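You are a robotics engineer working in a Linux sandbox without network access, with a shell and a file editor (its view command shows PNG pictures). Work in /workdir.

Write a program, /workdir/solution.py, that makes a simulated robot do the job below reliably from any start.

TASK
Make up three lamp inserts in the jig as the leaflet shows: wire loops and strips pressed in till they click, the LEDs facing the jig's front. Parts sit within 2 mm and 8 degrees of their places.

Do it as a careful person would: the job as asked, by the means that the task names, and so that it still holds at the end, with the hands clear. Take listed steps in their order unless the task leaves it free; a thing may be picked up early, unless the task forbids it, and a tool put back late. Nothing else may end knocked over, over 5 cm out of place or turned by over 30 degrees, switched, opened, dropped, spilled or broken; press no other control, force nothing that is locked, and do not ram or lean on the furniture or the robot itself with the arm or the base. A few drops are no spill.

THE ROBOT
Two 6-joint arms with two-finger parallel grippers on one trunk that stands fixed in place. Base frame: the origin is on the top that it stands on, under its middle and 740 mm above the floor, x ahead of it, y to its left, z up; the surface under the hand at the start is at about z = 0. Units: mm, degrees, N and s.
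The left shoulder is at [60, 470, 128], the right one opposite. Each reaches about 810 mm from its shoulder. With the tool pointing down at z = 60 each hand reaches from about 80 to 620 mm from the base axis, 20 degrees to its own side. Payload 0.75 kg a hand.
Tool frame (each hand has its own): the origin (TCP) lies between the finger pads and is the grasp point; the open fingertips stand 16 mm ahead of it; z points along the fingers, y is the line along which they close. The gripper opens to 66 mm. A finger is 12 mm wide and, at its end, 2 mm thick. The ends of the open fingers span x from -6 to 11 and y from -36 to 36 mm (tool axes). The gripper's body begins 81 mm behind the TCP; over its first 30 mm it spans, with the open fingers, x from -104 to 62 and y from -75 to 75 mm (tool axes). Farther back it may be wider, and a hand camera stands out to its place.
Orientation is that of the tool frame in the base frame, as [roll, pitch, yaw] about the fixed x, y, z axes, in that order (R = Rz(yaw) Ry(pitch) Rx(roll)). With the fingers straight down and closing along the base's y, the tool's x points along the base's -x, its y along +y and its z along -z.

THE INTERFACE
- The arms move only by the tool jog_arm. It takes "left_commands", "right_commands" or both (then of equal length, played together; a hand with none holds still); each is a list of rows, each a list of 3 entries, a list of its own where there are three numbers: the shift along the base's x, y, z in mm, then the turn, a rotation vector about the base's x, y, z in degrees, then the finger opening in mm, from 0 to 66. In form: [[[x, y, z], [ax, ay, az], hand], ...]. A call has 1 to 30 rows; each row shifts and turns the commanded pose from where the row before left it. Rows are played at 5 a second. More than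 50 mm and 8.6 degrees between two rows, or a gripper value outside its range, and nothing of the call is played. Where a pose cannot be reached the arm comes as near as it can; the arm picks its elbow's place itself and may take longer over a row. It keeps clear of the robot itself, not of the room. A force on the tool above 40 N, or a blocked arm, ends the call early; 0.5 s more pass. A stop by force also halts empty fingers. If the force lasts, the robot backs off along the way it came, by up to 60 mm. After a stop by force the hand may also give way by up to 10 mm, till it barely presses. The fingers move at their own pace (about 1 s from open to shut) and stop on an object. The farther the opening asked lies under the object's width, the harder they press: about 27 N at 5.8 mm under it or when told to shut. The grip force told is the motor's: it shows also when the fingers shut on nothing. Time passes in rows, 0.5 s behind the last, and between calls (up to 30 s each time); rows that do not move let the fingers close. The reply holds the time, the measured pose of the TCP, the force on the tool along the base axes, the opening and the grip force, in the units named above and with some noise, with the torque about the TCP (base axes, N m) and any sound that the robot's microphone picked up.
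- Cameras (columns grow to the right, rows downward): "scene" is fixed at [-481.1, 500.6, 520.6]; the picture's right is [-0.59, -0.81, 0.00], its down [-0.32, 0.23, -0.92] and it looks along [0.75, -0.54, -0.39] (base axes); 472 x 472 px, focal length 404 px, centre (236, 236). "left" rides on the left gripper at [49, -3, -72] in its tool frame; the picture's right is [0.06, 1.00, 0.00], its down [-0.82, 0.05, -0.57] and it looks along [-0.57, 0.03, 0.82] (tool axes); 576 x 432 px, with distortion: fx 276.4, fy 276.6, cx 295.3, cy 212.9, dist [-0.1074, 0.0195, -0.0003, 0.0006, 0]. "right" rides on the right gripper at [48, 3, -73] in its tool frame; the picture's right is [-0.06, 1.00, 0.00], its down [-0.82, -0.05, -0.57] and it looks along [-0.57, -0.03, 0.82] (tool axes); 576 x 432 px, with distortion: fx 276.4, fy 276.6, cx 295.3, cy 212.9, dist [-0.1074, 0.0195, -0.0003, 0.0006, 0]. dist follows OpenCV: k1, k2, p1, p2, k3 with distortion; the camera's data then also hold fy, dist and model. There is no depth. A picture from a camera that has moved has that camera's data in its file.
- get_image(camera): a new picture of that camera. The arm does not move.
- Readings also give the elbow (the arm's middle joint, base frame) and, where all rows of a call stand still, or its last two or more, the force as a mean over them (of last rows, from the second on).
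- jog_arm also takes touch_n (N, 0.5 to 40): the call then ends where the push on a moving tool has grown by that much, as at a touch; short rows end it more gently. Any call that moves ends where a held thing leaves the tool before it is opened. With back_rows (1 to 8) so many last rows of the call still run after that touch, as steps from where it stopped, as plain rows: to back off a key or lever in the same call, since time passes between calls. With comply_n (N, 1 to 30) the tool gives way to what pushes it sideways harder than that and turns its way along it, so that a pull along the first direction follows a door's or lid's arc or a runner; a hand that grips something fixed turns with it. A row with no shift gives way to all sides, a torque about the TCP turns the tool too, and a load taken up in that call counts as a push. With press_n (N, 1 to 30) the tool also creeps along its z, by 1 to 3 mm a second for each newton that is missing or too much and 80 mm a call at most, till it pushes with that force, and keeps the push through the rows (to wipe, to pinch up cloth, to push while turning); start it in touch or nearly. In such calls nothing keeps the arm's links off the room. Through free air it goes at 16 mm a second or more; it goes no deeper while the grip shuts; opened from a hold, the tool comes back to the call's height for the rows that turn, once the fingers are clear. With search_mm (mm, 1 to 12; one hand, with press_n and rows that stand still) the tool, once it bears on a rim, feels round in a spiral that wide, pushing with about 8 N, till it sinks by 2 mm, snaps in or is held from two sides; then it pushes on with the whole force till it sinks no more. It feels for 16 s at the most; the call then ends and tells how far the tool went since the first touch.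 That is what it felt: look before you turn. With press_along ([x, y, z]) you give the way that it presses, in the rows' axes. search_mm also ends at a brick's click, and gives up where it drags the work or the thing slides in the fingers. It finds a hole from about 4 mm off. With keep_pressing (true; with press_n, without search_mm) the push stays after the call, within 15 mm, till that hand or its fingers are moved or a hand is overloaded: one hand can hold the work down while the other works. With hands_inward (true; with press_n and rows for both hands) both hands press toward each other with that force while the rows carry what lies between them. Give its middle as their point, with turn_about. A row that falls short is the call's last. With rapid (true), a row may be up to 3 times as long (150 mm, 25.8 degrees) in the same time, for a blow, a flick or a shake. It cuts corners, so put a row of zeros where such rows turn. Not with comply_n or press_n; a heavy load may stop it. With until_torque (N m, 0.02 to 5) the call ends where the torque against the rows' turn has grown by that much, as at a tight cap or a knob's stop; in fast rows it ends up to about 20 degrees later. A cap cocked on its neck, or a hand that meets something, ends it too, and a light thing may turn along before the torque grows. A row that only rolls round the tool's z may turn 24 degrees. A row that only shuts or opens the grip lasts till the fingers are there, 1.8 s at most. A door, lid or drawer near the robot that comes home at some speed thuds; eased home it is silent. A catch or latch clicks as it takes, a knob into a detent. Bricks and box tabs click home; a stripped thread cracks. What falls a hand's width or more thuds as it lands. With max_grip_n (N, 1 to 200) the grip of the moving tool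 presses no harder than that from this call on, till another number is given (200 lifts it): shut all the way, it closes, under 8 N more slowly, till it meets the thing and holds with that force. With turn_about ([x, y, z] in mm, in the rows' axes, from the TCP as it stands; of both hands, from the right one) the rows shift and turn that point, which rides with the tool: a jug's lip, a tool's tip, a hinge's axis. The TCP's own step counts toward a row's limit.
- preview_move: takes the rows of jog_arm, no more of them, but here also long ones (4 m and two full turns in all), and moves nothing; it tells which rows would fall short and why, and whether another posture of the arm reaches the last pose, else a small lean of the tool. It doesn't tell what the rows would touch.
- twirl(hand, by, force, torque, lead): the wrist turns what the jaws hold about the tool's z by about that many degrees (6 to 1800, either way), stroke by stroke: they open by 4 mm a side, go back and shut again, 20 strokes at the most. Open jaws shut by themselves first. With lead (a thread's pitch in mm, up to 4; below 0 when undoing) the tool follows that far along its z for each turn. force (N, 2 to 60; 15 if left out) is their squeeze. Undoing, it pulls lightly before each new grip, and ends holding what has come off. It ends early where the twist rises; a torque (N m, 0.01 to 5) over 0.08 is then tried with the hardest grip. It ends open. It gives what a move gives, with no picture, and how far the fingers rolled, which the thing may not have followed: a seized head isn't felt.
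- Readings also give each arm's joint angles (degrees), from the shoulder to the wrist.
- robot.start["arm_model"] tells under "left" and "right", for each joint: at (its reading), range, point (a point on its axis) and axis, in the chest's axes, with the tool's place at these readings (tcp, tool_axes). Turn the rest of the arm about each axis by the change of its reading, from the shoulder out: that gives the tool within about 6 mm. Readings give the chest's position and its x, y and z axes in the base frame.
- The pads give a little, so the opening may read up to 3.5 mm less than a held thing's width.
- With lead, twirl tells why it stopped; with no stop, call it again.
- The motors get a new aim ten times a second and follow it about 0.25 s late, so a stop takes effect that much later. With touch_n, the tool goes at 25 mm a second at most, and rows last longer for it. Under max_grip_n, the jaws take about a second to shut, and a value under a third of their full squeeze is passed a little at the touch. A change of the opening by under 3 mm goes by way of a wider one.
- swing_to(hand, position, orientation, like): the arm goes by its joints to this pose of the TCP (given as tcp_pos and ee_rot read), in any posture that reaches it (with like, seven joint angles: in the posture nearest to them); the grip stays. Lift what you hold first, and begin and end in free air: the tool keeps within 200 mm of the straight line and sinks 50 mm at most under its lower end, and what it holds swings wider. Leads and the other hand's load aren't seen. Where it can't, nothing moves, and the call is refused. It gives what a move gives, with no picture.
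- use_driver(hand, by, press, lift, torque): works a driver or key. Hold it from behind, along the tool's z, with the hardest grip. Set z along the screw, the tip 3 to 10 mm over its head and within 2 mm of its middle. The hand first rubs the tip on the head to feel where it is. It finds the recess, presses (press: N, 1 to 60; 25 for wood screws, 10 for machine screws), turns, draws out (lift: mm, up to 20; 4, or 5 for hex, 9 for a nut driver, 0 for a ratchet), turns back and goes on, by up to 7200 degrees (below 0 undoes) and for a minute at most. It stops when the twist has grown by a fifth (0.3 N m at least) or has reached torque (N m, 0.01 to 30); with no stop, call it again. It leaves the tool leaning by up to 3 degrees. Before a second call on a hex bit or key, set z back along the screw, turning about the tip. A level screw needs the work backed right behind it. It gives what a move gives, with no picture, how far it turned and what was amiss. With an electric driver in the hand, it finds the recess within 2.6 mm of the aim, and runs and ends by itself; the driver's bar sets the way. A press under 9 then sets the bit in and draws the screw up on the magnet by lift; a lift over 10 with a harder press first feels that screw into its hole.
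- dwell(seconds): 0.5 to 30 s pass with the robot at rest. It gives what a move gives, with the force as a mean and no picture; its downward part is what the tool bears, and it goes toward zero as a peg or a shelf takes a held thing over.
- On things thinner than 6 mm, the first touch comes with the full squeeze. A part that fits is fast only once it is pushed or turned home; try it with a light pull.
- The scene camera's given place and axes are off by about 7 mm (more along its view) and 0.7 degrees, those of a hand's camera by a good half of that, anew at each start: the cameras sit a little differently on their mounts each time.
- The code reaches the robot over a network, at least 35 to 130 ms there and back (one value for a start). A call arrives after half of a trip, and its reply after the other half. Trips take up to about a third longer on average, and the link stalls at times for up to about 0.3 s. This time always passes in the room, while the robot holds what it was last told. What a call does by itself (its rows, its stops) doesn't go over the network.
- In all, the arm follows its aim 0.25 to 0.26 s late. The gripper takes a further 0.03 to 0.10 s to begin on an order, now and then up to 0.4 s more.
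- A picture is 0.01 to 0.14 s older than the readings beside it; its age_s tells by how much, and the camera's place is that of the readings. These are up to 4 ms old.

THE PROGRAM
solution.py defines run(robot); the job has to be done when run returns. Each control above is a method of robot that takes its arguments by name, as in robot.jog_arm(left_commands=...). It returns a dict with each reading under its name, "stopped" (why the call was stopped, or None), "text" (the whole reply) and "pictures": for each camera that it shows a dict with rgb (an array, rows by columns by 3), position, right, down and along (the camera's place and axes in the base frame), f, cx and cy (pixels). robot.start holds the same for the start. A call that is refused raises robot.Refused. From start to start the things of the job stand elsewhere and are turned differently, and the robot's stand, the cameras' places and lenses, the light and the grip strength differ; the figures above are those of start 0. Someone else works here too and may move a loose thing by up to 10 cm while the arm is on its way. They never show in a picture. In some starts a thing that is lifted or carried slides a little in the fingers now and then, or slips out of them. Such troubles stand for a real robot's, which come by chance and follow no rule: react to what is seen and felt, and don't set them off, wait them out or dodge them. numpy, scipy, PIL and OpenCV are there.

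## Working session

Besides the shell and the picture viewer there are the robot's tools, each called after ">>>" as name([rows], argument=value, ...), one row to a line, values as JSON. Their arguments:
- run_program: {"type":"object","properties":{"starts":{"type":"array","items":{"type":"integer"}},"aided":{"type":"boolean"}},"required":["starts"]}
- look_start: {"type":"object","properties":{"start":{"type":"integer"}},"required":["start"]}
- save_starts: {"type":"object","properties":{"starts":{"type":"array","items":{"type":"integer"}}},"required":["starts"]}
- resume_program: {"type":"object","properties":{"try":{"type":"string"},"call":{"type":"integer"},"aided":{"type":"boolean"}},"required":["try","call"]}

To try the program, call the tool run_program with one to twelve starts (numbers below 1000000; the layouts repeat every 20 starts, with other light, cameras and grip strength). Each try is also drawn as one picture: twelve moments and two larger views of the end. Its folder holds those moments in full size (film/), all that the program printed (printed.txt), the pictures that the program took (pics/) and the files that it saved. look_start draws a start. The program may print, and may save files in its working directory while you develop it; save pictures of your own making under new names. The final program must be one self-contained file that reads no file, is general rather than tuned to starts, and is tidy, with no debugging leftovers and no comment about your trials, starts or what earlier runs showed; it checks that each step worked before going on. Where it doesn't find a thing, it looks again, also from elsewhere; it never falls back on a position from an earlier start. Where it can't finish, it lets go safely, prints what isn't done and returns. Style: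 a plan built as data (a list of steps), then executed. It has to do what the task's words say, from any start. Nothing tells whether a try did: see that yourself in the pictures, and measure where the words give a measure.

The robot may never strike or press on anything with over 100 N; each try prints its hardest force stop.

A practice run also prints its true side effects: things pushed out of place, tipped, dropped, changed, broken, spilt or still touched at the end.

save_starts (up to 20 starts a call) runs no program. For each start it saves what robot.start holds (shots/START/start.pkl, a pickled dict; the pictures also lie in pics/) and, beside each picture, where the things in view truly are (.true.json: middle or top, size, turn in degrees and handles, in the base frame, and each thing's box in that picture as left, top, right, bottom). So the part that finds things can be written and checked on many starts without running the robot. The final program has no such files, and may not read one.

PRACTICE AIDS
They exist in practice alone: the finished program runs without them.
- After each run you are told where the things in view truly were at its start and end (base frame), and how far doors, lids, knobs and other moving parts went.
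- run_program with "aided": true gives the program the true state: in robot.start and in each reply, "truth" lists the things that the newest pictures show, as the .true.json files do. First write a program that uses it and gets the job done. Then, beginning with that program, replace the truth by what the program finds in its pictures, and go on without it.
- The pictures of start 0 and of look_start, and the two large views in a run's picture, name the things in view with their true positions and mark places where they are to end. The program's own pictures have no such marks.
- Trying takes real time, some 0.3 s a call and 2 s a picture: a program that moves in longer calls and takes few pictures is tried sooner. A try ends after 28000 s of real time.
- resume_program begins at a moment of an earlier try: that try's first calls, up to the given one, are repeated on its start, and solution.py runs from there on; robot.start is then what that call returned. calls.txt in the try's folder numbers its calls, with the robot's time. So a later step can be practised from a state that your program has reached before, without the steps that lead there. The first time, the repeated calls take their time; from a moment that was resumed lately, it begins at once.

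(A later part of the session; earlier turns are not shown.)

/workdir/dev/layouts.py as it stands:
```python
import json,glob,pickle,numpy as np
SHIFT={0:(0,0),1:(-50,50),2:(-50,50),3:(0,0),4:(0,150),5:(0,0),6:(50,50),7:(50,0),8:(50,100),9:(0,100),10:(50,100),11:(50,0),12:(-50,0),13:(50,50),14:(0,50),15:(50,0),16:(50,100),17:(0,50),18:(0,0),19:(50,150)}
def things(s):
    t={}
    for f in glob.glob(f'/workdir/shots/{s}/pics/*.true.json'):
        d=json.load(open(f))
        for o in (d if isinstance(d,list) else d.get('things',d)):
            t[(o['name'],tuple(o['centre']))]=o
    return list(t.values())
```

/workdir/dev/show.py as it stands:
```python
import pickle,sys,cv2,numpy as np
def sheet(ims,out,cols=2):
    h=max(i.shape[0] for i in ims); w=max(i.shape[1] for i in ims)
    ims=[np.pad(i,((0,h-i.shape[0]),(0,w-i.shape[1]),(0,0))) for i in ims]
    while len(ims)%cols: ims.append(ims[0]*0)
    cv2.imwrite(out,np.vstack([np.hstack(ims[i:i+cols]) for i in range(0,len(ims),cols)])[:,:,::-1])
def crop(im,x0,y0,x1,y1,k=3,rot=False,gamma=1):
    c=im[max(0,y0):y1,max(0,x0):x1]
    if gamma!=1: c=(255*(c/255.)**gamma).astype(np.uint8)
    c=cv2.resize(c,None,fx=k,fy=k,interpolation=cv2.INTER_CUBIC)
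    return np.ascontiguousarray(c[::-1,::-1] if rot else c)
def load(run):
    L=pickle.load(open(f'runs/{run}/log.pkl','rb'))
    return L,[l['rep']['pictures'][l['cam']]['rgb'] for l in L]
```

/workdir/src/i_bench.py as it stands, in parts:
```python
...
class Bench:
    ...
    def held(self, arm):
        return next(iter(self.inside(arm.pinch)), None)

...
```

```bash
cd /workdir; ls; ls tries 2>/dev/null | tail -15; cat dev/o.sh dev/n.sh; wc -l src/*
```

```text
__pycache__
dev
pics
runs
shots
solution.py
src
start0
survey.py
view
#!/bin/bash
grep -E "TROUBLE|==|chosen|stopover|heard \[|heard [a-z]" /workdir/runs/$1/notes.txt | grep -v "heard None None" | cut -c1-${2:-120} | sed 's/ wall.*//'
#!/bin/bash
# n.sh RUN FIRST LAST [grep -v pattern]
awk -v a=$2 -v b=$3 '{c=substr($1,2)+0; if (c>=a && c<=b) print}' /workdir/runs/$1/notes.txt | grep -vE "heard None None|\] None$|${4:-dq \[}" | sed 's/  */ /g; s/\[ /[/g; s/ noise .*//' | cut -c1-${5:-170}
    61 src/a_math.py
    69 src/b_shapes_core.py
   111 src/b_shapes_parts.py
   243 src/c_vision.py
    57 src/d_kinematics.py
   154 src/e_room.py
    72 src/f_belief.py
   263 src/g_arm.py
   160 src/h_things.py
   358 src/i_bench.py
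   139 src/j_grasps.py
   454 src/k_work.py
  2141 total
```

```bash
cd /workdir; dev/n.sh 038_start147 262 280 'XXXX' 260; sed -n 262,280p runs/038_start147/calls.txt | cut -c1-260; ls runs/038_start147 runs/038_start147/film
```

```text
[262] see ring True 0.67 inn [-0.68 -1.18 -2. -0.2 -0.05 0.01] prior [0.69 0.45 0.59 0.21 0.28 0.33]
[262] see cap True 0.74 inn [0.26 -0.55 -0.36 0.67 0.47 -0.3 ] prior [0.64 0.46 0.59 0.61 0.62 0.69]
[262] seated True True [0.06 -0.23 -0.33 0.01 0.22 -0.44]
[262] == 10 strip in the right ring wall 580
[262] chosen strip 0.01 left [420.47 349.03 11.98] 1.80 0.01
[264] see strip rack True 0.57 inn [4.22 -2.48 2.88 -0.65 -0.65 -0.29] prior [8.34 6.48 7.52 1.44 1.41 1.63]
[264] see strip True 0.75 inn [0.42 -0.3 0.16 0.73 -0.6 -5.07] prior [1.27 1.69 0.88 1.63 1.08 2.03]
[266] see strip rack True 0.57 inn [1.59 4.56 -0.12 0.27 0.01 0.22] prior [2.98 3.27 2.62 0.74 0.71 0.47]
[266] see strip True 0.66 inn [-0.21 -0.87 0.5 -0.18 -0.52 -0.48] prior [0.72 2.09 0.98 1.02 0.93 1.51]
[267] settled [-0.02 0.59 1.32 0.05 -0.3 0.05] 0
[268] see strip rack True 0.61 inn [-0.21 2.84 0.52 0.2 0.03 -0.16] prior [0.48 1.91 0.88 0.36 0.36 0.27]
[268] see strip True 0.87 inn [0.23 -0.38 0.58 -1.07 -0.64 1.07] prior [0.38 1.67 0.75 0.88 0.61 1.34]
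[269] step [-1.49 -0.38 0.29 0.07 -0.39 -0.13]
[270] dq [0. 0. 0. 0.18 0.36 0.23] got [-0.01 0.02 -0.01 -0.01 0. 0.11] bias [-0.06 0.17 0.35 -0.1 0.13 0.39]
[270] step [-1.48 -0.28 0.37 0.09 -0.31 -0.06]
[271] dq [0. 0. 0. 0.18 0.36 0.14] got [-0. 0.03 0.02 0.01 0.07 0.1 ] bias [-0.06 0.17 0.35 -0.05 0.22 0.4 ]
[271] step [-1.15 -0.18 0.45 0.14 -0.29 0.04]
[272] dq [0. 0. 0. 0.12 0.3 0.08] got [-0.01 0.03 0.02 0. 0.39 0.2 ] bias [-0.06 0.17 0.35 -0.01 0.19 0.37]
[272] settled [0.06 0.34 -0.2 0.42 -0.32 0.38] 3
[273] shut 0.70 29.40 [0.22 -0.09 -0.18 -0.48 0.43 0.07]
[274] vantage 160.00 28.18 30.68 50.00 0.00 12.00 [30.] [73.69 -0.26 130.26 -75.55 33.12 104.44]
[276] TROUBLE the strip has left the fingers
[276] == 10 strip in the right ring wall 612
[276] chosen strip 0.01 left [420.29 291.13 11.97] 1.80 0.01
[278] see strip rack True 0.73 inn [0.09 -2.64 -0.31 -0.8 -1.15 -0.36] prior [4.3 3.91 4.5 0.85 0.81 0.9 ]
[278] see strip True 0.70 inn [-0.07 -0.32 0.3 -0.7 -0.36 -4.99] prior [1.13 1.07 0.75 1.62 1.04 2.02]
[280] see strip rack True 0.75 inn [2.19 1.98 -0.69 1.16 -0.14 0.41] prior [2.87 2.68 2.44 0.61 0.61 0.49]
[280] see strip True 0.85 inn [0.17 3.53 -2.16 -0.13 -0.14 1.23] prior [0.57 1.85 0.9 1.03 0.94 1.47]
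262 356.8 s get_image
263 363.2 s jog_arm
264 363.3 s get_image
265 366.6 s jog_arm
266 366.7 s get_image
267 369.1 s jog_arm
268 369.1 s get_image
269 371.1 s jog_arm
270 372.1 s jog_arm
271 373.1 s jog_arm
272 374.0 s jog_arm
273 375.1 s jog_arm
274 377.1 s jog_arm
275 381.9 s jog_arm
276 388.2 s jog_arm
277 391.8 s jog_arm
278 391.9 s get_image
279 395.8 s jog_arm
280 395.8 s get_image
runs/038_start147:
calls.txt
film
film.png
log.pkl
notes.txt
pics
printed.txt
solution.py
state1.pkl
state10.pkl
state11.pkl
state12.pkl
state2.pkl
state3.pkl
state4.pkl
state5.pkl
state6.pkl
state7.pkl
state8.pkl
state9.pkl

runs/038_start147/film:
00_0s.png
01_25s.png
02_59s.png
03_86s.png
04_110s.png
05_139s.png
06_167s.png
07_211s.png
08_261s.png
09_323s.png
10_409s.png
11_495s.png
```

```bash
cd /workdir; cat src/k_work.py
```

```text
# ---------------------------------------------------------------- taking a part and putting it in

GRASPING, HOVERING = np.array([(0.8, 0.8, 1.0, 1.5, 1.5, 1.2), (0.6, 0.6, 1.4, 1.5, 1.5, 1.2)])
SEARCH = [(0, 0), (0, 0), (0, 0), (0, 0.9), (0.9, 0), (0, -0.9), (-0.9, 0)]


def glance(bench, arm, part, grasp, cues):
    """Looks at a strip's face, since the grasp shows only its edge."""
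    tools = [part.at @ flat(0, 0, 0, yaw) @ backed(grasp.coming, STANDOFF + 10) for yaw in (40, -40, 28, -28)]
    tools.sort(key=lambda tool: tool[:3, 2] @ part.at[:3, 0] > 0)
    gaps = bench.room(arm).clearance(inverse(arm.side, np.array(tools)))
    if gaps.max() > 8 and bench.reach(arm, tools[np.argmax(gaps > 8)]):
        bench.look(arm, *cues)


def sight(bench, arm, part, cues):
    """Measures a part that is about to be taken. One that has left the table's spot is given up for lost."""
    if not bench.look(arm, *cues)[-1]:
        if part.parent is None:
            bench.forget(part)
        raise Trouble(f"the {part.kind.name} isn't seen where it was")


def grip(bench, way):
    """Shuts a hand on a part."""
    arm, part, grasp = way.arm, way.part, way.grasp
    if np.isinf(way.cost):
        raise Cramped(f"no hand can take the {part.kind.name} there")
    arm.opening, arm.grasp = grasp.opening, grasp
    part.misses += (grasp,)
    cues = [part] if part.parent is None else [part.parent, part]
    bench.make_room(arm, backed(part.at @ grasp.coming, STANDOFF), part.at @ grasp.coming)
    if part.kind is STRIP:
        glance(bench, arm, part, grasp, cues)
    bench.travel(arm, backed(part.at @ grasp.coming, STANDOFF))
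    for distance in (16, 0):
        sight(bench, arm, part, cues)
        arm.settle(backed(part.at @ grasp.coming, distance), TIP, GRASPING * (2.5 if distance else 1), 6)
    before = inv(arm.at) @ part.at
    arm.set_opening(0)
    DEBUG(1, "shut", arm.width, arm.reply[arm.side + "_finger_force"], twist_of(before @ grasp.coming))
    if not grasp.holds(arm.width):
        bench.belief.loosen(part.index, SEATED * 2)
        arm.set_opening(grasp.opening)
        raise Trouble(f"the fingers didn't get hold of the {part.kind.name}")
    part.misses = part.misses[:-1]
    off = twist_of(pose(-TIP) @ before @ grasp.coming @ pose(TIP)) * (1, 0, 1, 0, 1, 0)
    arm.pinch.put(pose(TIP), PINCHED, arm)
    askew = np.r_[np.zeros(5), grasp.skew / 2]
    part.put(nudge(off) @ pose(-TIP) @ inv(grasp.tool) @ nudge(-askew), 0.7 * askew, arm.pinch)


def pick_up(bench, way):
    grip(bench, way)
    way.arm.glide(pose(Z * HANDLING[way.part.kind].lift) @ way.arm.at, 0.2)


class Insertion:
    """Brings the part that an arm holds into a seat of a holder."""

    def __init__(self, bench, arm, holder, seat, handling=None):
        self.bench, self.arm, self.part, self.holder, self.seat = bench, arm, bench.held(arm), holder, seat
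        self.handling, self.watcher, self.earlier = handling or HANDLING[self.part.kind], None, len(bench.sounds)

    @property
    def point(self):
        return (inv(self.arm.at) @ self.part.at)[:3, 3]

    @property
    def clicked(self):
        """A click that follows a pop may be another part's, so it counts only with this part at its seat."""
        sounds = self.bench.sounds[self.earlier:]
        return sum(sounds) > 0 or sounds[-1:] == [1] and abs(self.left()[2]) < 3.5

    def seated(self, height=0.0, aside=(0, 0)):
        """The tool's pose with the part that far from its seat."""
        return self.holder.at @ pose((*aside, height)) @ self.seat @ inv(self.part.at) @ self.arm.at

    def over(self, height, aside=(0, 0)):
        """The tool's pose, that high over the mouth, from which the shoulder alone lowers the part into it."""
        entered = inverse(self.arm.side, self.seated(self.handling.mouth - 1, aside))
        return forward(self.arm.side, entered + self.arm.shoulder_turn(entered, self.point, height + 1))

    def outlook(self):
        """The tool's pose for a first look at the holder: off to the side, where the hand and its load don't hide it."""
        tool, target = self.over(18), self.holder.at[:3, 3] + 8 * Z
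        camera, sight = (tool @ self.arm.camera.local)[:3, 3], tool[:3, :3] @ turn(Y * -4) @ Z
        shift = target - camera - sight * (target[2] - camera[2]) / sight[2]
        tools = np.array([pose(shift * min(1, most / norm(shift))) @ tool for most in (0, 25, 40, 60)])
        roomy = self.bench.room(self.arm, []).clearance(inverse(self.arm.side, tools)) > 10
        return tools[np.flatnonzero(roomy).max(initial=0)]

    def left(self):
        return self.arm.error(self.seated(), self.point)

    def look(self, slid, *landmarks):
        """Measures the part and its holder. Tells whether both were seen, and the part's place over the seat is well known."""
        bench = self.bench
        if not self.arm.grasp.holds(self.arm.width):
            raise Trouble(f"the {self.part.kind.name} has left the fingers")
        bench.belief.loosen(self.arm.pinch.index, SLID * slid)
        part_seen, *_, holder_seen = bench.look(self.arm, self.part, *landmarks, self.holder)
        if self.watcher:
            holder_seen |= bench.look(self.watcher, *landmarks, self.holder)[-1]
            part_seen |= (bench.match_thing if part_seen else bench.measure)(bench.photo, self.part)
        doubt = np.sqrt(np.diag(bench.belief.expect(self.holder, self.part)[1]))
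        DEBUG(1, "doubt", part_seen, holder_seen, doubt, "pinch", bench.belief.mean[self.arm.pinch.index])
        return part_seen and holder_seen and doubt[:2].max() < 1.3

    def post_watcher(self, bearing):
        """Brings the other hand's camera to where it sees the part and its seat."""
        other, place = self.bench.other(self.arm), self.holder.at @ self.seat @ pose(Z * (self.handling.mouth + 8))
        other.opening = WIDE
        postures = [self.arm.joints, *inverse(self.arm.side, np.array([self.outlook(), self.over(14), self.seated()]))]
        tool = self.bench.vantage(other, place, 30, bearing, (130, 160, 195, 235, 280), postures)
        if tool is not None and self.bench.reach(other, tool):
            self.watcher = other

    def approach(self, bearing):
        """Brings the part over its holder, watched by the other hand from that bearing, if any."""
        bench = self.bench
        if bearing is not None:
            self.post_watcher(bearing)
        if not self.watcher:
            bench.make_room(self.arm, self.outlook(), self.seated())
        bench.travel(self.arm, self.outlook())
        bench.belief.loosen(self.holder.index, SEATED * 0.5 * self.handling.clicks)
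        if not self.look(1, *bench.all(JIG)):
            bench.distrust(2)
            self.look(1, *bench.all(JIG))
        self.arm.glide(self.over(12), 0.3)

    def hover(self, aside):
        """Brings the part just over the mouth, until a look calls for little change. Tells whether it is sure to be there."""
        self.arm.settle(self.over(3.5, aside), self.point, HOVERING * 2, 4)
        for _ in range(3):
            sure = self.look(0.4)
            off = self.arm.error(self.over(3, aside), self.point)
            self.arm.settle(self.over(3, aside), self.point, HOVERING)
            if norm(off[:2]) < 2.2 and norm(off[3:]) < 4:
                return sure
        return False

    def lower(self):
        """Lowers the part to where it is in the funnel or through it."""
        arm, handling = self.arm, self.handling
        for _ in range(4):
            steps = arm.shoulder_turn(arm.joints, self.point, self.left()[2] + handling.throat - 2)
            arm.advance(steps, False)
            if -self.left()[2] < handling.mouth + 1.2:
                return
            DEBUG(1, "lower", self.left())
            arm.note_droop(np.sign(steps), 0.4)

    def ease(self):
        self.arm.push(np.zeros(6), -Z * 2, self.point)
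        DEBUG(1, "eased", self.left(), self.clicked, self.arm.reply[self.arm.side + "_ft_force"])

    def press(self, extra=0):
        """Pushes the part down, harder while it sticks, till it sits firmly; then eases off. Tells whether it is home."""
        arm, handling, force, before, clicked = self.arm, self.handling, 0, np.inf, False
        for _ in range(24):
            left = self.left()
            height = -left[2]
            DEBUG(1, "press", force, left, self.clicked, arm.reply[arm.side + "_ft_force"])
            stuck, before = before - height < 0.6, height
            if force and stuck and (clicked if handling.clicks else height < 1.5):
                self.ease()
                if self.clicked or not handling.clicks:
                    return True
            clicked = self.clicked
            force = max(force, 3) if clicked else force + 3 * stuck
            limit = 6 if height > handling.throat - 0.5 else handling.push + extra
            if force > limit or height < -4 or norm(left[:2]) > 4 or norm(left[3:]) > 8:
                break
            sinking = 1 if stuck or clicked else np.clip(height + 0.5, 1, 3)
            aside = left[:2] * max(0, 1 - 0.8 / (norm(left[:2]) + 1e-9))
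            arm.push(arm.steps_for(np.r_[0.7 * aside, -sinking, 0.7 * left[3:]], self.point, HOVERING), -Z * force, self.point)
        self.ease()
        return self.clicked

    def drive(self):
        """Presses again and again while the part is seen to be in its holder, which would come along if it were lifted.

        Tells whether it is in the holder.
        """
        for extra in (0, 3, 6):
            if self.press(extra * self.handling.clicks):
                break
            self.bench.belief.loosen(self.arm.depends[:6], ASTRAY / 2)
            self.look(1)
            left = self.left()
            if -left[2] > self.handling.throat - 0.5 or norm(left[:2]) > 2.5 or norm(left[3:]) > 10:
                return False
        return True

    def release(self):
        """Opens the fingers, and shuts them again if the part pops out. Tells whether it has stayed in."""
        was_clicked = self.clicked
        self.arm.set_opening(self.arm.grasp.width + 7)
        if self.clicked or not was_clicked:
            return True
        self.arm.set_opening(0)
        self.look(3)
        return False

    def finish(self):
        """Presses the part home and lets go of it. Tells whether it has stayed in its holder."""
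        for _ in range(3):
            if not self.drive():
                break
            if self.release():
                self.leave()
                return True
        return False

    def leave(self):
        self.part.put(self.seat, SEATED, self.holder)
        self.arm.glide(backed(self.arm.at, STANDOFF), 0.2)

    def run(self):
        """Tries until the part is in its holder, each time a little differently."""
        bearings = {0: None, 2: 55, 5: 10} if self.part.kind is CAP else {0: 25, 2: 45, 4: 10, 6: 35}
        for attempt, aside in enumerate(SEARCH):
            if attempt in bearings and not self.clicked:
                self.approach(bearings[attempt])
            ready = self.clicked or self.hover(aside) or attempt > 2
            if ready and not self.clicked:
                self.lower()
            if ready and self.finish():
                return
            self.lift()
        raise Trouble(f"the {self.part.kind.name} doesn't go in")

    def lift(self):
        if not self.clicked:
            self.arm.glide(pose(Z * (self.left()[2] + self.handling.mouth + 10)) @ self.arm.at, 0.2)

    def check(self):
        """Looks whether the cap sits right, and counts whether the parts in it are all clicked in.

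        If a click is missing after a pop, the other parts are in doubt until they have been pressed again.
        """
        bench, part = self.bench, self.part
        cap, clicked = part if part.kind is CAP else self.holder, self.clicked
        bench.belief.loosen(cap.index, SEATED * self.handling.clicks)
        cap.home = sits_right(bench, cap, filter(None, (self.arm, self.watcher)))
        DEBUG(1, "seated", clicked, cap.home, twist_of(cap.local))
        if self.handling.clicks:
            mates, popped = bench.inside(cap), -1 in bench.sounds[self.earlier:]
            elsewhere = [each for each in bench.all(LOOP, STRIP) if each.home and each not in mates]
            complete = sum(bench.sounds) >= len(mates + elsewhere)
            for each in mates:
                each.home = complete or (clicked or each.was_home if each is part else each.home and not popped)
                each.was_home |= each.home
        for each in (cap, part):
            if not each.home:
                raise Trouble(f"the {each.kind.name} doesn't sit right")


def sits_right(bench, cap, arms):
    """Looks whether a cap sits in its ring; from elsewhere too, if the cameras of these arms don't show it."""
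    seen = any([bench.look(arm, cap.parent, cap)[-1] for arm in arms])
    for arm, bearing in itertools.product(bench.arms.values(), (30, 100)):
        tool = None if seen else bench.vantage(arm, cap.at, 55, bearing, (160, 195, 235))
        if tool is not None and bench.reach(arm, tool):
            seen = bench.look(arm, *bench.all(JIG), cap.parent, cap)[-1]
    off = twist_of(cap.local)
    return seen and norm(off[:3]) < 2.2 and norm(off[3:]) < 6


def set_down(bench, arm, spot):
    """Leaves the held part on the table in a pose, and looks where it has come to stand."""
    part = bench.held(arm)
    place = Frame(bench.belief, pose(spot[:3, 3]), np.zeros(6))
    insertion = Insertion(bench, arm, place, inv(place.at) @ spot, HANDLING[CAP])
    bench.travel(arm, insertion.seated(35))
    bench.look(arm, part)
    arm.settle(insertion.seated(7), insertion.point, HOVERING * 3, 4)
    insertion.press()
    spot = flat(*part.at[:2, 3], 0, yaw_of(part.at))
    insertion.release()
    insertion.leave()
    part.put(spot, np.array(STANDING) * (0.1, 0.1, 1, 1, 1, 0.5))
    sight(bench, arm, part, [part])


def put_back(bench, arm):
    """Frees a hand: a part from a rack goes back into it, and a cap, or a part that won't, onto a free spot."""
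    part = bench.held(arm)
    part.misses += (arm.grasp,)
    if part.kind in STOWING:
        with contextlib.suppress(Trouble):
            rack, handling = STOWING[part.kind]
            return Insertion(bench, arm, bench.all(rack)[0], part.slot, handling).run()
    set_down(bench, arm, choose_spot(bench, arm))


def find_again(bench):
    """Looks for the caps that aren't known, first round the place where one was last seen."""
    place = bench.lost[-1] if bench.lost else bench.all(JIG)[0].at[:3, 3] * [1, 1, 0]
    for photo in bench.outlooks(place):
        bench.find_caps([photo], fallen=True)
        if len(bench.all(CAP)) == 3:
            return


def next_caps(bench):
    """The caps from which to choose. One that has fallen onto the jig comes first, and an overturned one is set upright."""
    if len(bench.all(CAP)) < 3:
        find_again(bench)
    jig = inv(bench.all(JIG)[0].at)
    caps = [cap for cap in bench.loose(CAP) if (np.abs((jig @ cap.at)[:2, 3]) < (62, 150)).all()] or bench.loose(CAP)
    if caps and all(cap.at[2, 2] < 0.5 for cap in caps):
        way = choose(bench, caps[:1], [caps[0].at], handling=BY_RIM)
        DEBUG(1, "turning over", way.cost, way.arm.side, caps[0].at[:3, 2], way.grasp.tool[:3, 2], (caps[0].at @ way.grasp.tool)[:3, 2])
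        pick_up(bench, way)
        put_back(bench, way.arm)
    return caps


def recover(bench):
    """After a trouble, takes stock of what the hands hold and draws them back from what they may touch."""
    bench.distrust(1.5)
    for arm in bench.arms.values():
        with contextlib.suppress(Trouble):
            arm.steady()
        part = bench.held(arm)
        if part and not arm.grasp.holds(arm.width):
            bench.forget(part)
            part = None
        if bench.room(arm).clearance(arm.joints)[0] < 8:
            with contextlib.suppress(Trouble):
                arm.glide(pose(Z * 25) @ arm.at if part else backed(arm.at, STANDOFF), 0.2)


def free_hands(bench, kinds):
    for arm in bench.loaded():
        try:
            if bench.held(arm).kind in kinds:
                put_back(bench, arm)
        except Trouble as trouble:
            print(f"putting back: {trouble}")
            DEBUG(1, "TROUBLE", trouble)
            recover(bench)


# ---------------------------------------------------------------- the plan

class Survey:
    name, tries = "find the jig, the racks and the leaflet", 2

    def ready(self, bench):
        return True

    def done(self, bench):
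        return bench.surveyed

    def do(self, bench):
        bench.survey()


class Fit:
    """A part goes into a ring, if it is a cap, or else into a seat of the cap in that ring."""
    tries = 8

    def __init__(self, name, kind, ring, seat):
        self.name, self.kind, self.ring, self.seat = f"{name} in the {('right', 'middle', 'left')[ring]} ring", kind, ring, seat

    def holder(self, bench):
        ring = bench.all(RING)[self.ring]
        return ring if self.kind is CAP else next((cap for cap in bench.all(CAP) if cap.parent is ring and cap.home), None)

    def occupant(self, bench):
        return next((part for part in bench.inside(self.holder(bench)) if np.allclose(part.nominal, self.seat)), None)

    def ready(self, bench):
        return bench.surveyed and self.holder(bench) is not None

    def done(self, bench):
        return self.ready(bench) and getattr(self.occupant(bench), "home", False)

    def fetch(self, bench):
        """Picks up a part for this step, by a grasp that can also put it in. Gives the arm that holds it."""
        goal, occupant = self.holder(bench).at @ self.seat, self.occupant(bench)
        parts = [occupant] if occupant else next_caps(bench) if self.kind is CAP else bench.loose(self.kind)
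        if not parts:
            raise Trouble(f"no {self.kind.name} is found")
        way = choose(bench, parts, [goal])
        if self.kind is CAP and way.cost > 12 and (stopover := choose_stopover(bench, parts, goal)).cost + 5 < way.cost:
            DEBUG(1, "stopover", stopover.cost, stopover.arm.side, stopover.part.at[:3, 3], stopover.goal[:3, 3], twist_of(stopover.grasp.coming))
            pick_up(bench, stopover)
            set_down(bench, stopover.arm, stopover.goal)
            way = choose(bench, [stopover.part], [goal])
        DEBUG(1, "chosen", self.kind.name, way.cost, way.arm.side, way.part.at[:3, 3], way.grasp.width, way.grasp.cost)
        pick_up(bench, way)
        return way.arm

    def do(self, bench):
        holder, occupant = self.holder(bench), self.occupant(bench)
        free_hands(bench, [kind for kind in HANDLING if occupant or kind is not self.kind])
        if occupant and HANDLING[self.kind].clicks:
            way = choose(bench, [occupant], [holder.at @ self.seat])
            grip(bench, way)
            insertion = Insertion(bench, way.arm, holder, self.seat)
            if not insertion.finish():
                insertion.lift()
                insertion.run()
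        else:
            holding = [arm for arm in bench.loaded() if bench.held(arm).kind is self.kind]
            insertion = Insertion(bench, holding[0] if holding else self.fetch(bench), holder, self.seat)
            insertion.run()
        insertion.check()


PLAN = ([Survey()]
        + [Fit("cap", CAP, ring, np.eye(4)) for ring in (0, 2, 1)]
        + [Fit(name, LOOP, ring, pose((x, 0, 3.8))) for ring in (2, 1, 0)
           for name, x in (("back loop", -POST_X), ("front loop", POST_X))]
        + [Fit("strip", STRIP, ring, pose((0, 0, 12.7))) for ring in (0, 1, 2)])


def execute(bench, plan):
    """Always works on the first step that isn't done, so a step that has come undone is done again.

    A cap or strip that is still in the hand after every second trouble is put back, to be taken afresh.
    """
    tries = {step: step.tries for step in plan}
    while step := next((step for step in plan if tries[step] and step.ready(bench) and not step.done(bench)), None):
        DEBUG(1, "==", plan.index(step), step.name, bench)
        tries[step] -= 1
        try:
            step.do(bench)
            bench.daring = 0
        except Trouble as trouble:
            print(f"{step.name}: {trouble}")
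            DEBUG(1, "TROUBLE", trouble)
            bench.daring = min(bench.daring + 3 * isinstance(trouble, Cramped), 6)
            recover(bench)
            if tries[step] % 2 == 0:
                free_hands(bench, (CAP, STRIP))
    free_hands(bench, HANDLING)


def run(robot):
    bench = Bench(robot)
    execute(bench, PLAN)
    for arm in bench.arms.values():
        with contextlib.suppress(Trouble):
            bench.park(arm)
    undone = [step.name for step in PLAN if not step.done(bench)]
    print("Not done: " + "; ".join(undone) if undone else "All three inserts are made up.")
```

View /workdir/runs/038_start147/film.png

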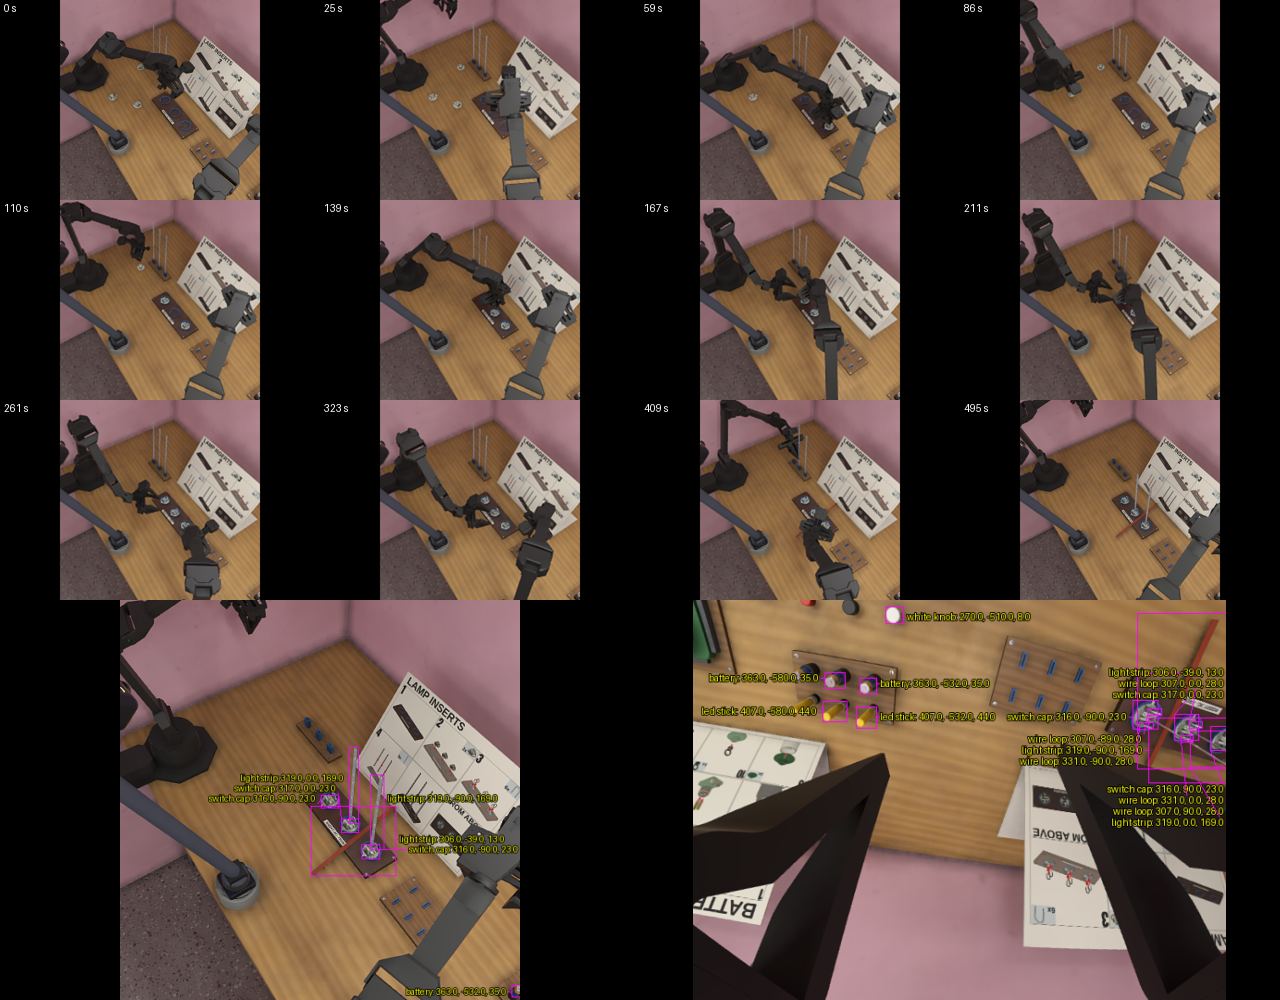

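```bash
cd /workdir; cat dev/lib.py | head -80; python3 - <<'E'
import pickle
L=pickle.load(open('runs/038_start147/log.pkl','rb'))
print(type(L),len(L))
e=L[273]
print(type(e), e if not isinstance(e,(dict,tuple,list)) else (list(e.keys()) if isinstance(e,dict) else len(e)))
E
```

```text
import pickle,time,sys,os,json,glob
for f in sorted(glob.glob('/workdir/src/*.py')): exec(compile(open(f).read(),f,'exec'))
LAST,LOUD,RESUME=99,1,''
for f in ('dev/show.py','dev/layouts.py','dev/harness.py'): exec(open('/workdir/'+f).read())
t=open('/workdir/dev/tools.py').read()
exec(t[t.index('def overlay'):t.index('def light_blob')]); exec(t[t.index('def calibrate'):t.index('def crude_mask')]); exec(t[t.index('def tcp_of'):])
KINDS={v.name:v for v in list(globals().values()) if isinstance(v,Kind)}
def folder(run): return glob.glob(f'/workdir/runs/{run}*')[0]
def logs(run): return pickle.load(open(folder(run)+'/log.pkl','rb'))
def view_of(L,call):
    n,k,r=L[call]; return View(r['pictures'][k['camera']])
def remake(L,m):
    """view with the fingers masked, and the scenery, for a logged measurement"""
    v=view_of(L,m[0]); hidden=rasterise(apply(inv(m[7]),finger_shape(m[8]).quads),v.f,v.centre,*v.size)[0]>=0
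    v.usable=v.usable&(cv2.dilate(hidden.astype(np.uint8),np.ones((3,3),np.uint8))==0)
    def bounds(p): q=v.pixels(p); return q.min(0),q.max(0)
    lo,hi=bounds(apply(m[2],KINDS[m[1]].shape.corners)); around=[]
    for name,at in m[9]:
        p=apply(at,KINDS[name].shape.corners); a,b=bounds(p)
        if p[:,2].max()>20 and (a<hi+8).all() and (b>lo-8).all(): around.append((KINDS[name].shape,at))
    return v,around
<class 'tuple'> 2Traceback (most recent call last):
  File "<stdin>", line 4, in <module>
IndexError: tuple index out of range
```

```bash
cd /workdir; cat dev/harness.py; python3 - <<'E'
import pickle
L,M=pickle.load(open('runs/038_start147/log.pkl','rb'))
print(len(L))
for i in range(271,279):
    n,k,r=L[i]
    print(i,n,{a:(len(b) if isinstance(b,list) else b) for a,b in k.items()})
    print('   ',r.get('stopped'),r.get('left_gripper_width'),r.get('left_finger_force'),r.get('left_tcp_pos'),r.get('left_ee_rot'),r.get('heard'), r.get('text','')[:400].replace('\n',' | '))
E
```

```text
import pickle, time, traceback, os, sys, io
np.set_printoptions(precision=2, suppress=True, linewidth=220)
NOTES, MEASURES, REC = [], [], None
def DEBUG(level, *what):
    global BENCH
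    call = REC.count if REC else 0
    if what[0] == '==':
        BENCH = what[-1]; what = what[:-1] + ('wall', round(time.time() - REC.t0))
        if what[1] >= LAST: raise Enough()
        if what[1] and not os.path.exists(f'state{what[1]}.pkl'): save_state(f'state{what[1]}.pkl', (BENCH, what[1], REC.count))
    if level == 3:
        _, photo, thing, guess, doubt, found, good = what
        MEASURES.append((call, thing.kind.name, guess, found.at, found.score, good, doubt, photo.arm.camera.local, photo.width,
                         [(t.kind.name, inv(photo.at) @ t.at) for t in BENCH.things if t is not thing and t.kind is not LEAFLET]))
        what = ('  see', thing.kind.name, good, round(found.score, 2), 'inn', twist_of(inv(guess) @ found.at), 'prior', np.sqrt(np.diag(doubt)), 'noise', np.sqrt(np.diag(noise_of(found, thing.kind))))
    line = f'[{call}] ' + ' '.join(f'{w:.2f}' if isinstance(w, float) else str(w) for w in what)
    NOTES.append(line)
    if level <= LOUD: print(line)
class Enough(Exception): pass
class Recorder:
    def __init__(s, robot, count=0):
        s._r = robot; s.start = robot.start; s.Refused = robot.Refused; s.log = {count: ('start', {}, robot.start)}; s.t0 = time.time(); s.count = count
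    def __getattr__(s, name):
        def call(**k):
            r = getattr(s._r, name)(**k); s.count += 1; s.log[s.count] = (name, k, r); return r
        return call
def named():
    grasps = {id(g): f'HANDLING[{k}].grasps[{n}]' for k in ('CAP', 'LOOP', 'STRIP') for n, g in enumerate(HANDLING[globals()[k]].grasps)}
    return grasps | {id(v): k for k, v in globals().items() if k != 'Bench' and isinstance(v, (Kind, Recorder)) or k != 'Bench' and isinstance(v, type) and v.__module__ == Kind.__module__}
def save_state(path, state):
    names = named()
    class P(pickle.Pickler):
        def persistent_id(s, o):
            if isinstance(o, Photo): return 'NOTHING'
            return names.get(id(o))
        def reducer_override(s, o):
            if id(type(o)) in names: return object.__new__, (type(o),), o.__dict__
            return NotImplemented
    with open(path, 'wb') as f: P(f).dump(state)
NOTHING = None
def load_state(path):
    class U(pickle.Unpickler):
        def persistent_load(s, k): return eval(k)
    return U(open(path, 'rb')).load()
real_run, RealBench = run, Bench
def resumed(robot):
    global BENCH
    BENCH, first, REC.count = load_state(RESUME); REC.log = {}
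    for k, v in dict(lost=[], surveyed=True, sounds=[1] * sum(t.home for t in BENCH.things if t.kind in (LOOP, STRIP))).items(): BENCH.__dict__.setdefault(k, v)
    adrift = set(SHOULDER)
    for a in BENCH.arms.values(): a.sounds = BENCH.sounds; a.__dict__.setdefault('adrift', adrift)
    for t in BENCH.things: t.__dict__.setdefault('slot', t.nominal)
    return BENCH
def run(robot):
    global REC, Bench
    REC = Recorder(robot)
    try:
        if RESUME:
            b = resumed(robot); Bench = lambda robot: b
        (globals().get('experiment') or real_run)(REC)
    except Enough: pass
    except Exception: DEBUG(0, traceback.format_exc())
    pickle.dump((REC.log, MEASURES), open('log.pkl', 'wb')); open('notes.txt', 'w').write('\n'.join(NOTES))
    print('calls', REC.count, 'pics', sum(n == 'get_image' for n, _, _ in REC.log.values()), 'wall', round(time.time() - REC.t0), 'cpu', round(time.process_time()))
351
271 jog_arm {'left_commands': 2}
    None 16.3 0.1 [428.6, 364.4, 79.9] [-175.5, 63.5, 95.3] None time_s: 373.1 | left_tcp_pos: [428.6, 364.4, 79.9] | left_ee_rot: [-175.5, 63.5, 95.3] | left_ft_force: [2.8, 0.7, 0.1] | left_moment: [0.05, 0.04, 0.16] | left_gripper_width: 16.3 | left_finger_force: 0.1 | left_joint angles: [-11.3, 21.8, 0.0, 114.2, 63.8, 78.4, -133.6] | left_elbow: [223.0, 503.1, 385.0] | right_tcp_pos: [304.3, -77.3, 86.5] | right_ee_rot: [-177.6, 13.7, 94.9] | right_ft_force: [2.0, 3.0, -0.7] | rig
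272 jog_arm {'left_commands': 2}
    None 16.3 0.1 [427.5, 363.9, 80.5] [-175.5, 63.8, 95.0] None time_s: 374.0 | left_tcp_pos: [427.5, 363.9, 80.5] | left_ee_rot: [-175.5, 63.8, 95.0] | left_ft_force: [1.0, 0.1, 1.6] | left_moment: [0.04, 0.05, 0.17] | left_gripper_width: 16.3 | left_finger_force: 0.1 | left_joint angles: [-11.3, 21.8, 0.0, 114.2, 63.8, 78.8, -133.8] | left_elbow: [223.0, 503.1, 385.0] | right_tcp_pos: [304.3, -77.2, 86.7] | right_ee_rot: [-177.6, 13.7, 94.9] | right_ft_force: [0.9, 2.1, -1.7] | rig
273 jog_arm {'left_commands': 1}
    None 0.7 29.4 [427.3, 364.0, 80.1] [-175.8, 63.7, 94.6] None time_s: 375.1 | left_tcp_pos: [427.3, 364.0, 80.1] | left_ee_rot: [-175.8, 63.7, 94.6] | left_ft_force: [1.1, 1.5, 1.0] | left_mean force: [0.53, 0.81, 1.53] | left_moment: [0.03, 0.01, 0.06] | left_gripper_width: 0.7 | left_finger_force: 29.4 | left_joint angles: [-11.3, 21.8, 0.0, 114.2, 63.7, 78.7, -134.0] | left_elbow: [223.0, 503.1, 385.0] | right_tcp_pos: [304.0, -77.1, 86.8] | right_ee_rot: [-177.6, 13.7, 94.9] | 
274 jog_arm {'left_commands': 7}
    None 0.7 28.8 [425.5, 363.5, 117.5] [-175.5, 64.0, 94.6] None time_s: 377.1 | left_tcp_pos: [425.5, 363.5, 117.5] | left_ee_rot: [-175.5, 64.0, 94.6] | left_ft_force: [-0.2, -0.2, -4.3] | left_moment: [-0.01, -0.12, 0.11] | left_gripper_width: 0.7 | left_finger_force: 28.8 | left_joint angles: [-11.3, 17.0, 0.0, 113.0, 62.8, 81.9, -128.6] | left_elbow: [202.2, 498.0, 398.1] | right_tcp_pos: [304.0, -77.0, 87.1] | right_ee_rot: [-177.6, 13.7, 95.0] | right_ft_force: [2.1, 3.0, -2.
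275 jog_arm {'right_commands': 18}
    None 0.7 28.8 [426.4, 363.8, 118.5] [-175.9, 64.0, 94.1] None time_s: 381.9 | left_tcp_pos: [426.4, 363.8, 118.5] | left_ee_rot: [-175.9, 64.0, 94.1] | left_ft_force: [1.7, -0.2, -4.1] | left_moment: [0.03, -0.13, 0.03] | left_gripper_width: 0.7 | left_finger_force: 28.8 | left_joint angles: [-11.3, 16.9, 0.0, 112.9, 62.8, 81.9, -128.6] | left_elbow: [200.7, 498.0, 398.2] | right_tcp_pos: [273.8, -123.8, 109.1] | right_ee_rot: [-176.3, 49.3, -145.4] | right_ft_force: [2.5, 6.5, -
276 jog_arm {'left_commands': 25}
    None 6.5 29.1 [329.5, -24.9, 151.7] [178.0, 68.0, 89.0] None time_s: 388.2 | left_tcp_pos: [329.5, -24.9, 151.7] | left_ee_rot: [178.0, 68.0, 89.0] | left_ft_force: [-1.5, -2.6, 16.8] | left_moment: [-0.1, -0.81, 0.05] | left_gripper_width: 6.5 | left_finger_force: 29.1 | left_joint angles: [49.3, 19.6, 0.0, 103.5, 97.4, 36.5, -117.2] | left_elbow: [162.0, 350.9, 390.9] | right_tcp_pos: [273.3, -124.3, 109.0] | right_ee_rot: [-176.1, 49.3, -145.1] | right_ft_force: [1.9, 5.3, -1
277 jog_arm {'left_commands': 13}
    None 16.0 0.2 [391.6, 339.8, 90.1] [-171.7, 60.1, 141.8] None time_s: 391.8 | left_tcp_pos: [391.6, 339.8, 90.1] | left_ee_rot: [-171.7, 60.1, 141.8] | left_ft_force: [-5.2, -0.9, 0.8] | left_moment: [-0.15, 0.06, 0.05] | left_gripper_width: 16.0 | left_finger_force: 0.2 | left_joint angles: [0.5, -4.0, 0.0, 148.0, 106.3, 41.7, -134.9] | left_elbow: [98.1, 470.0, 431.1] | right_tcp_pos: [273.2, -124.5, 109.2] | right_ee_rot: [-176.1, 49.3, -145.0] | right_ft_force: [1.0, 4.5, -1.
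278 get_image {'camera': 'left'}
    None None None None None None taken
```

```bash
cd /workdir; python3 - <<'E'
import pickle,glob,re
L,M=pickle.load(open('runs/038_start147/log.pkl','rb'))
print(L[276][2]['text'])
print(L[276][1])
for f in sorted(glob.glob('runs/03[5678]*/notes.txt')+glob.glob('runs/0[23][0-4]*/notes.txt')):
    t=open(f).read()
    for m in re.finditer(r'\[(\d+)\] TROUBLE (the \w+ has left the fingers|.*left the.*|.*held.*)',t):
        c=int(m.group(1)); print(f,c,m.group(2))
        try: L,M=pickle.load(open(f.replace('notes.txt','log.pkl'),'rb'))
        except Exception as e: print(e); continue
        for i in range(c-2,c+2):
            if i in L and L[i][0]=='jog_arm':
                r=L[i][2]; print('   ',i,list(L[i][1]),r['stopped'],r['left_gripper_width'],r['left_finger_force'],r['right_gripper_width'],r['right_finger_force'],r.get('heard'))
E
```

```text
time_s: 388.2
left_tcp_pos: [329.5, -24.9, 151.7]
left_ee_rot: [178.0, 68.0, 89.0]
left_ft_force: [-1.5, -2.6, 16.8]
left_moment: [-0.1, -0.81, 0.05]
left_gripper_width: 6.5
left_finger_force: 29.1
left_joint angles: [49.3, 19.6, 0.0, 103.5, 97.4, 36.5, -117.2]
left_elbow: [162.0, 350.9, 390.9]
right_tcp_pos: [273.3, -124.3, 109.0]
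right_ee_rot: [-176.1, 49.3, -145.1]
right_ft_force: [1.9, 5.3, -1.9]
right_moment: [0.04, 0.07, -0.16]
right_gripper_width: 65.6
right_finger_force: 0.1
right_joint angles: [73.2, -1.7, 0.0, 131.1, -73.7, 32.9, 99.0]
right_elbow: [75.0, -422.1, 430.1]
left joints allow a turn about the tool's z of: [60.0, -290.0]
chest position: [0.2, 0.0, 128.0]
chest axes: [[1.0, 0.0, 0.0002], [0.0, 1.0, 0.0], [-0.0002, 0.0, 1.0]]
{'left_commands': [[[-5.6, 1.5, 10.7], [-0.41, 0.01, 1.15], 0.0], [[-6.9, 1.5, 29.9], [0.17, -1.84, 1.37], 0.0], [[-14.4, -5.3, 39.7], [0.59, -3.31, 0.72], 0.0], [[-8.9, -6.0, 38.1], [1.88, -6.69, 2.39], 0.0], [[-12.3, -5.8, 37.2], [1.5, -7.48, 2.37], 0.0], [[-17.1, -5.9, 36.6], [0.96, -7.57, 2.37], 0.0], [[-22.1, -5.6, 35.4], [0.42, -7.64, 2.31], 0.0], [[1.9, -14.5, 22.7], [-0.3, -4.5, -1.28], 0.0], [[18.1, -35.4, 18.6], [-1.91, -1.61, -5.38], 0.0], [[13.2, -39.3, 14.3], [-1.95, -1.22, -5.02], 0.0], [[16.3, -38.8, 2.0], [-3.09, 3.71, -1.66], 0.0], [[12.1, -42.1, -2.8], [-2.7, 4.12, -1.37], 0.0], [[6.2, -43.1, -6.1], [-2.18, 4.13, -1.28], 0.0], [[0.8, -43.0, -8.7], [-1.74, 4.1, -1.2], 0.0], [[-4.5, -42.3, -11.1], [-1.34, 4.03, -1.12], 0.0], [[-3.9, -24.4, -27.6], [1.31, 1.32, -0.29], 0.0], [[-0.2, -9.6, -42.9], [3.96, -2.94, 0.52], 0.0], [[-3.6, -7.0, -43.2], [4.35, -2.97, 0.02], 0.0], [[-9.0, -7.4, -42.4], [4.33, -2.2, -0.83], 0.0], [[-17.2, -8.4, -31.1], [1.9, 5.3, -0.56], 0.0], [[-24.7, -11.8, -32.7], [2.04, 5.71, -1.52], 0.0], [[-12.4, -0.2, -8.1], [-0.5, 4.35, 0.39], 0.0], [[1.0, 2.9, -8.4], [-1.39, 6.38, 3.09], 0.0], [[2.1, 8.5, -16.4], [0.13, 4.3, 1.93], 0.0], [[1.0, 4.5, -7.7], [-0.02, 3.31, 1.59], 0.0]]}
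runs/021_start14/notes.txt 71 the left arm was stopped: stopped in row 8 (left hand): the held thing left the tool; the commanded pose is now the measured one
    69 ['left_commands'] None 14.3 20.7 13.3 0.1 None
    70 ['left_commands'] None 14.3 21.7 13.3 0.1 None
    71 ['left_commands'] stopped in row 8 (left hand): the held thing left the tool; the commanded pose is now the measured one 0.0 16.8 13.3 0.1 None
runs/032_start77/notes.txt 83 the left arm was stopped: stopped in row 15 (left hand): the held thing left the tool; the commanded pose is now the measured one
    81 ['left_commands'] None 5.3 32.6 65.9 0.0 None
    82 ['left_commands'] None 5.1 32.6 65.9 0.1 None
    83 ['left_commands'] stopped in row 15 (left hand): the held thing left the tool; the commanded pose is now the measured one 0.0 25.2 65.9 0.0 None
runs/036_start105/notes.txt 61 the left arm was stopped: stopped in row 10 (left hand): the held thing left the tool; the commanded pose is now the measured one
    59 ['left_commands'] None 5.0 32.8 13.1 0.1 None
    60 ['left_commands'] None 5.0 33.2 13.1 0.0 None
    61 ['left_commands'] stopped in row 10 (left hand): the held thing left the tool; the commanded pose is now the measured one 0.0 24.3 13.1 0.0 None
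runs/037_start129/notes.txt 54 the cap has left the fingers
    52 ['left_commands'] None 14.6 23.8 65.9 0.1 None
    53 ['left_commands'] None 14.6 24.2 65.9 0.0 None
    54 ['left_commands'] None 0.0 17.7 65.9 0.0 None
    55 ['right_commands'] stopped in row 1 (left hand): the held thing left the tool; the commanded pose is now the measured one 0.0 18.0 65.9 0.1 None
runs/037_start129/notes.txt 55 the right arm was stopped: stopped in row 1 (left hand): the held thing left the tool; the commanded pose is now the measured one
    53 ['left_commands'] None 14.6 24.2 65.9 0.0 None
    54 ['left_commands'] None 0.0 17.7 65.9 0.0 None
    55 ['right_commands'] stopped in row 1 (left hand): the held thing left the tool; the commanded pose is now the measured one 0.0 18.0 65.9 0.1 None
runs/038_start147/notes.txt 276 the strip has left the fingers
    274 ['left_commands'] None 0.7 28.8 8.8 0.1 None
    275 ['right_commands'] None 0.7 28.8 65.6 0.0 None
    276 ['left_commands'] None 6.5 29.1 65.6 0.1 None
    277 ['left_commands'] None 16.0 0.2 65.6 0.0 None
```

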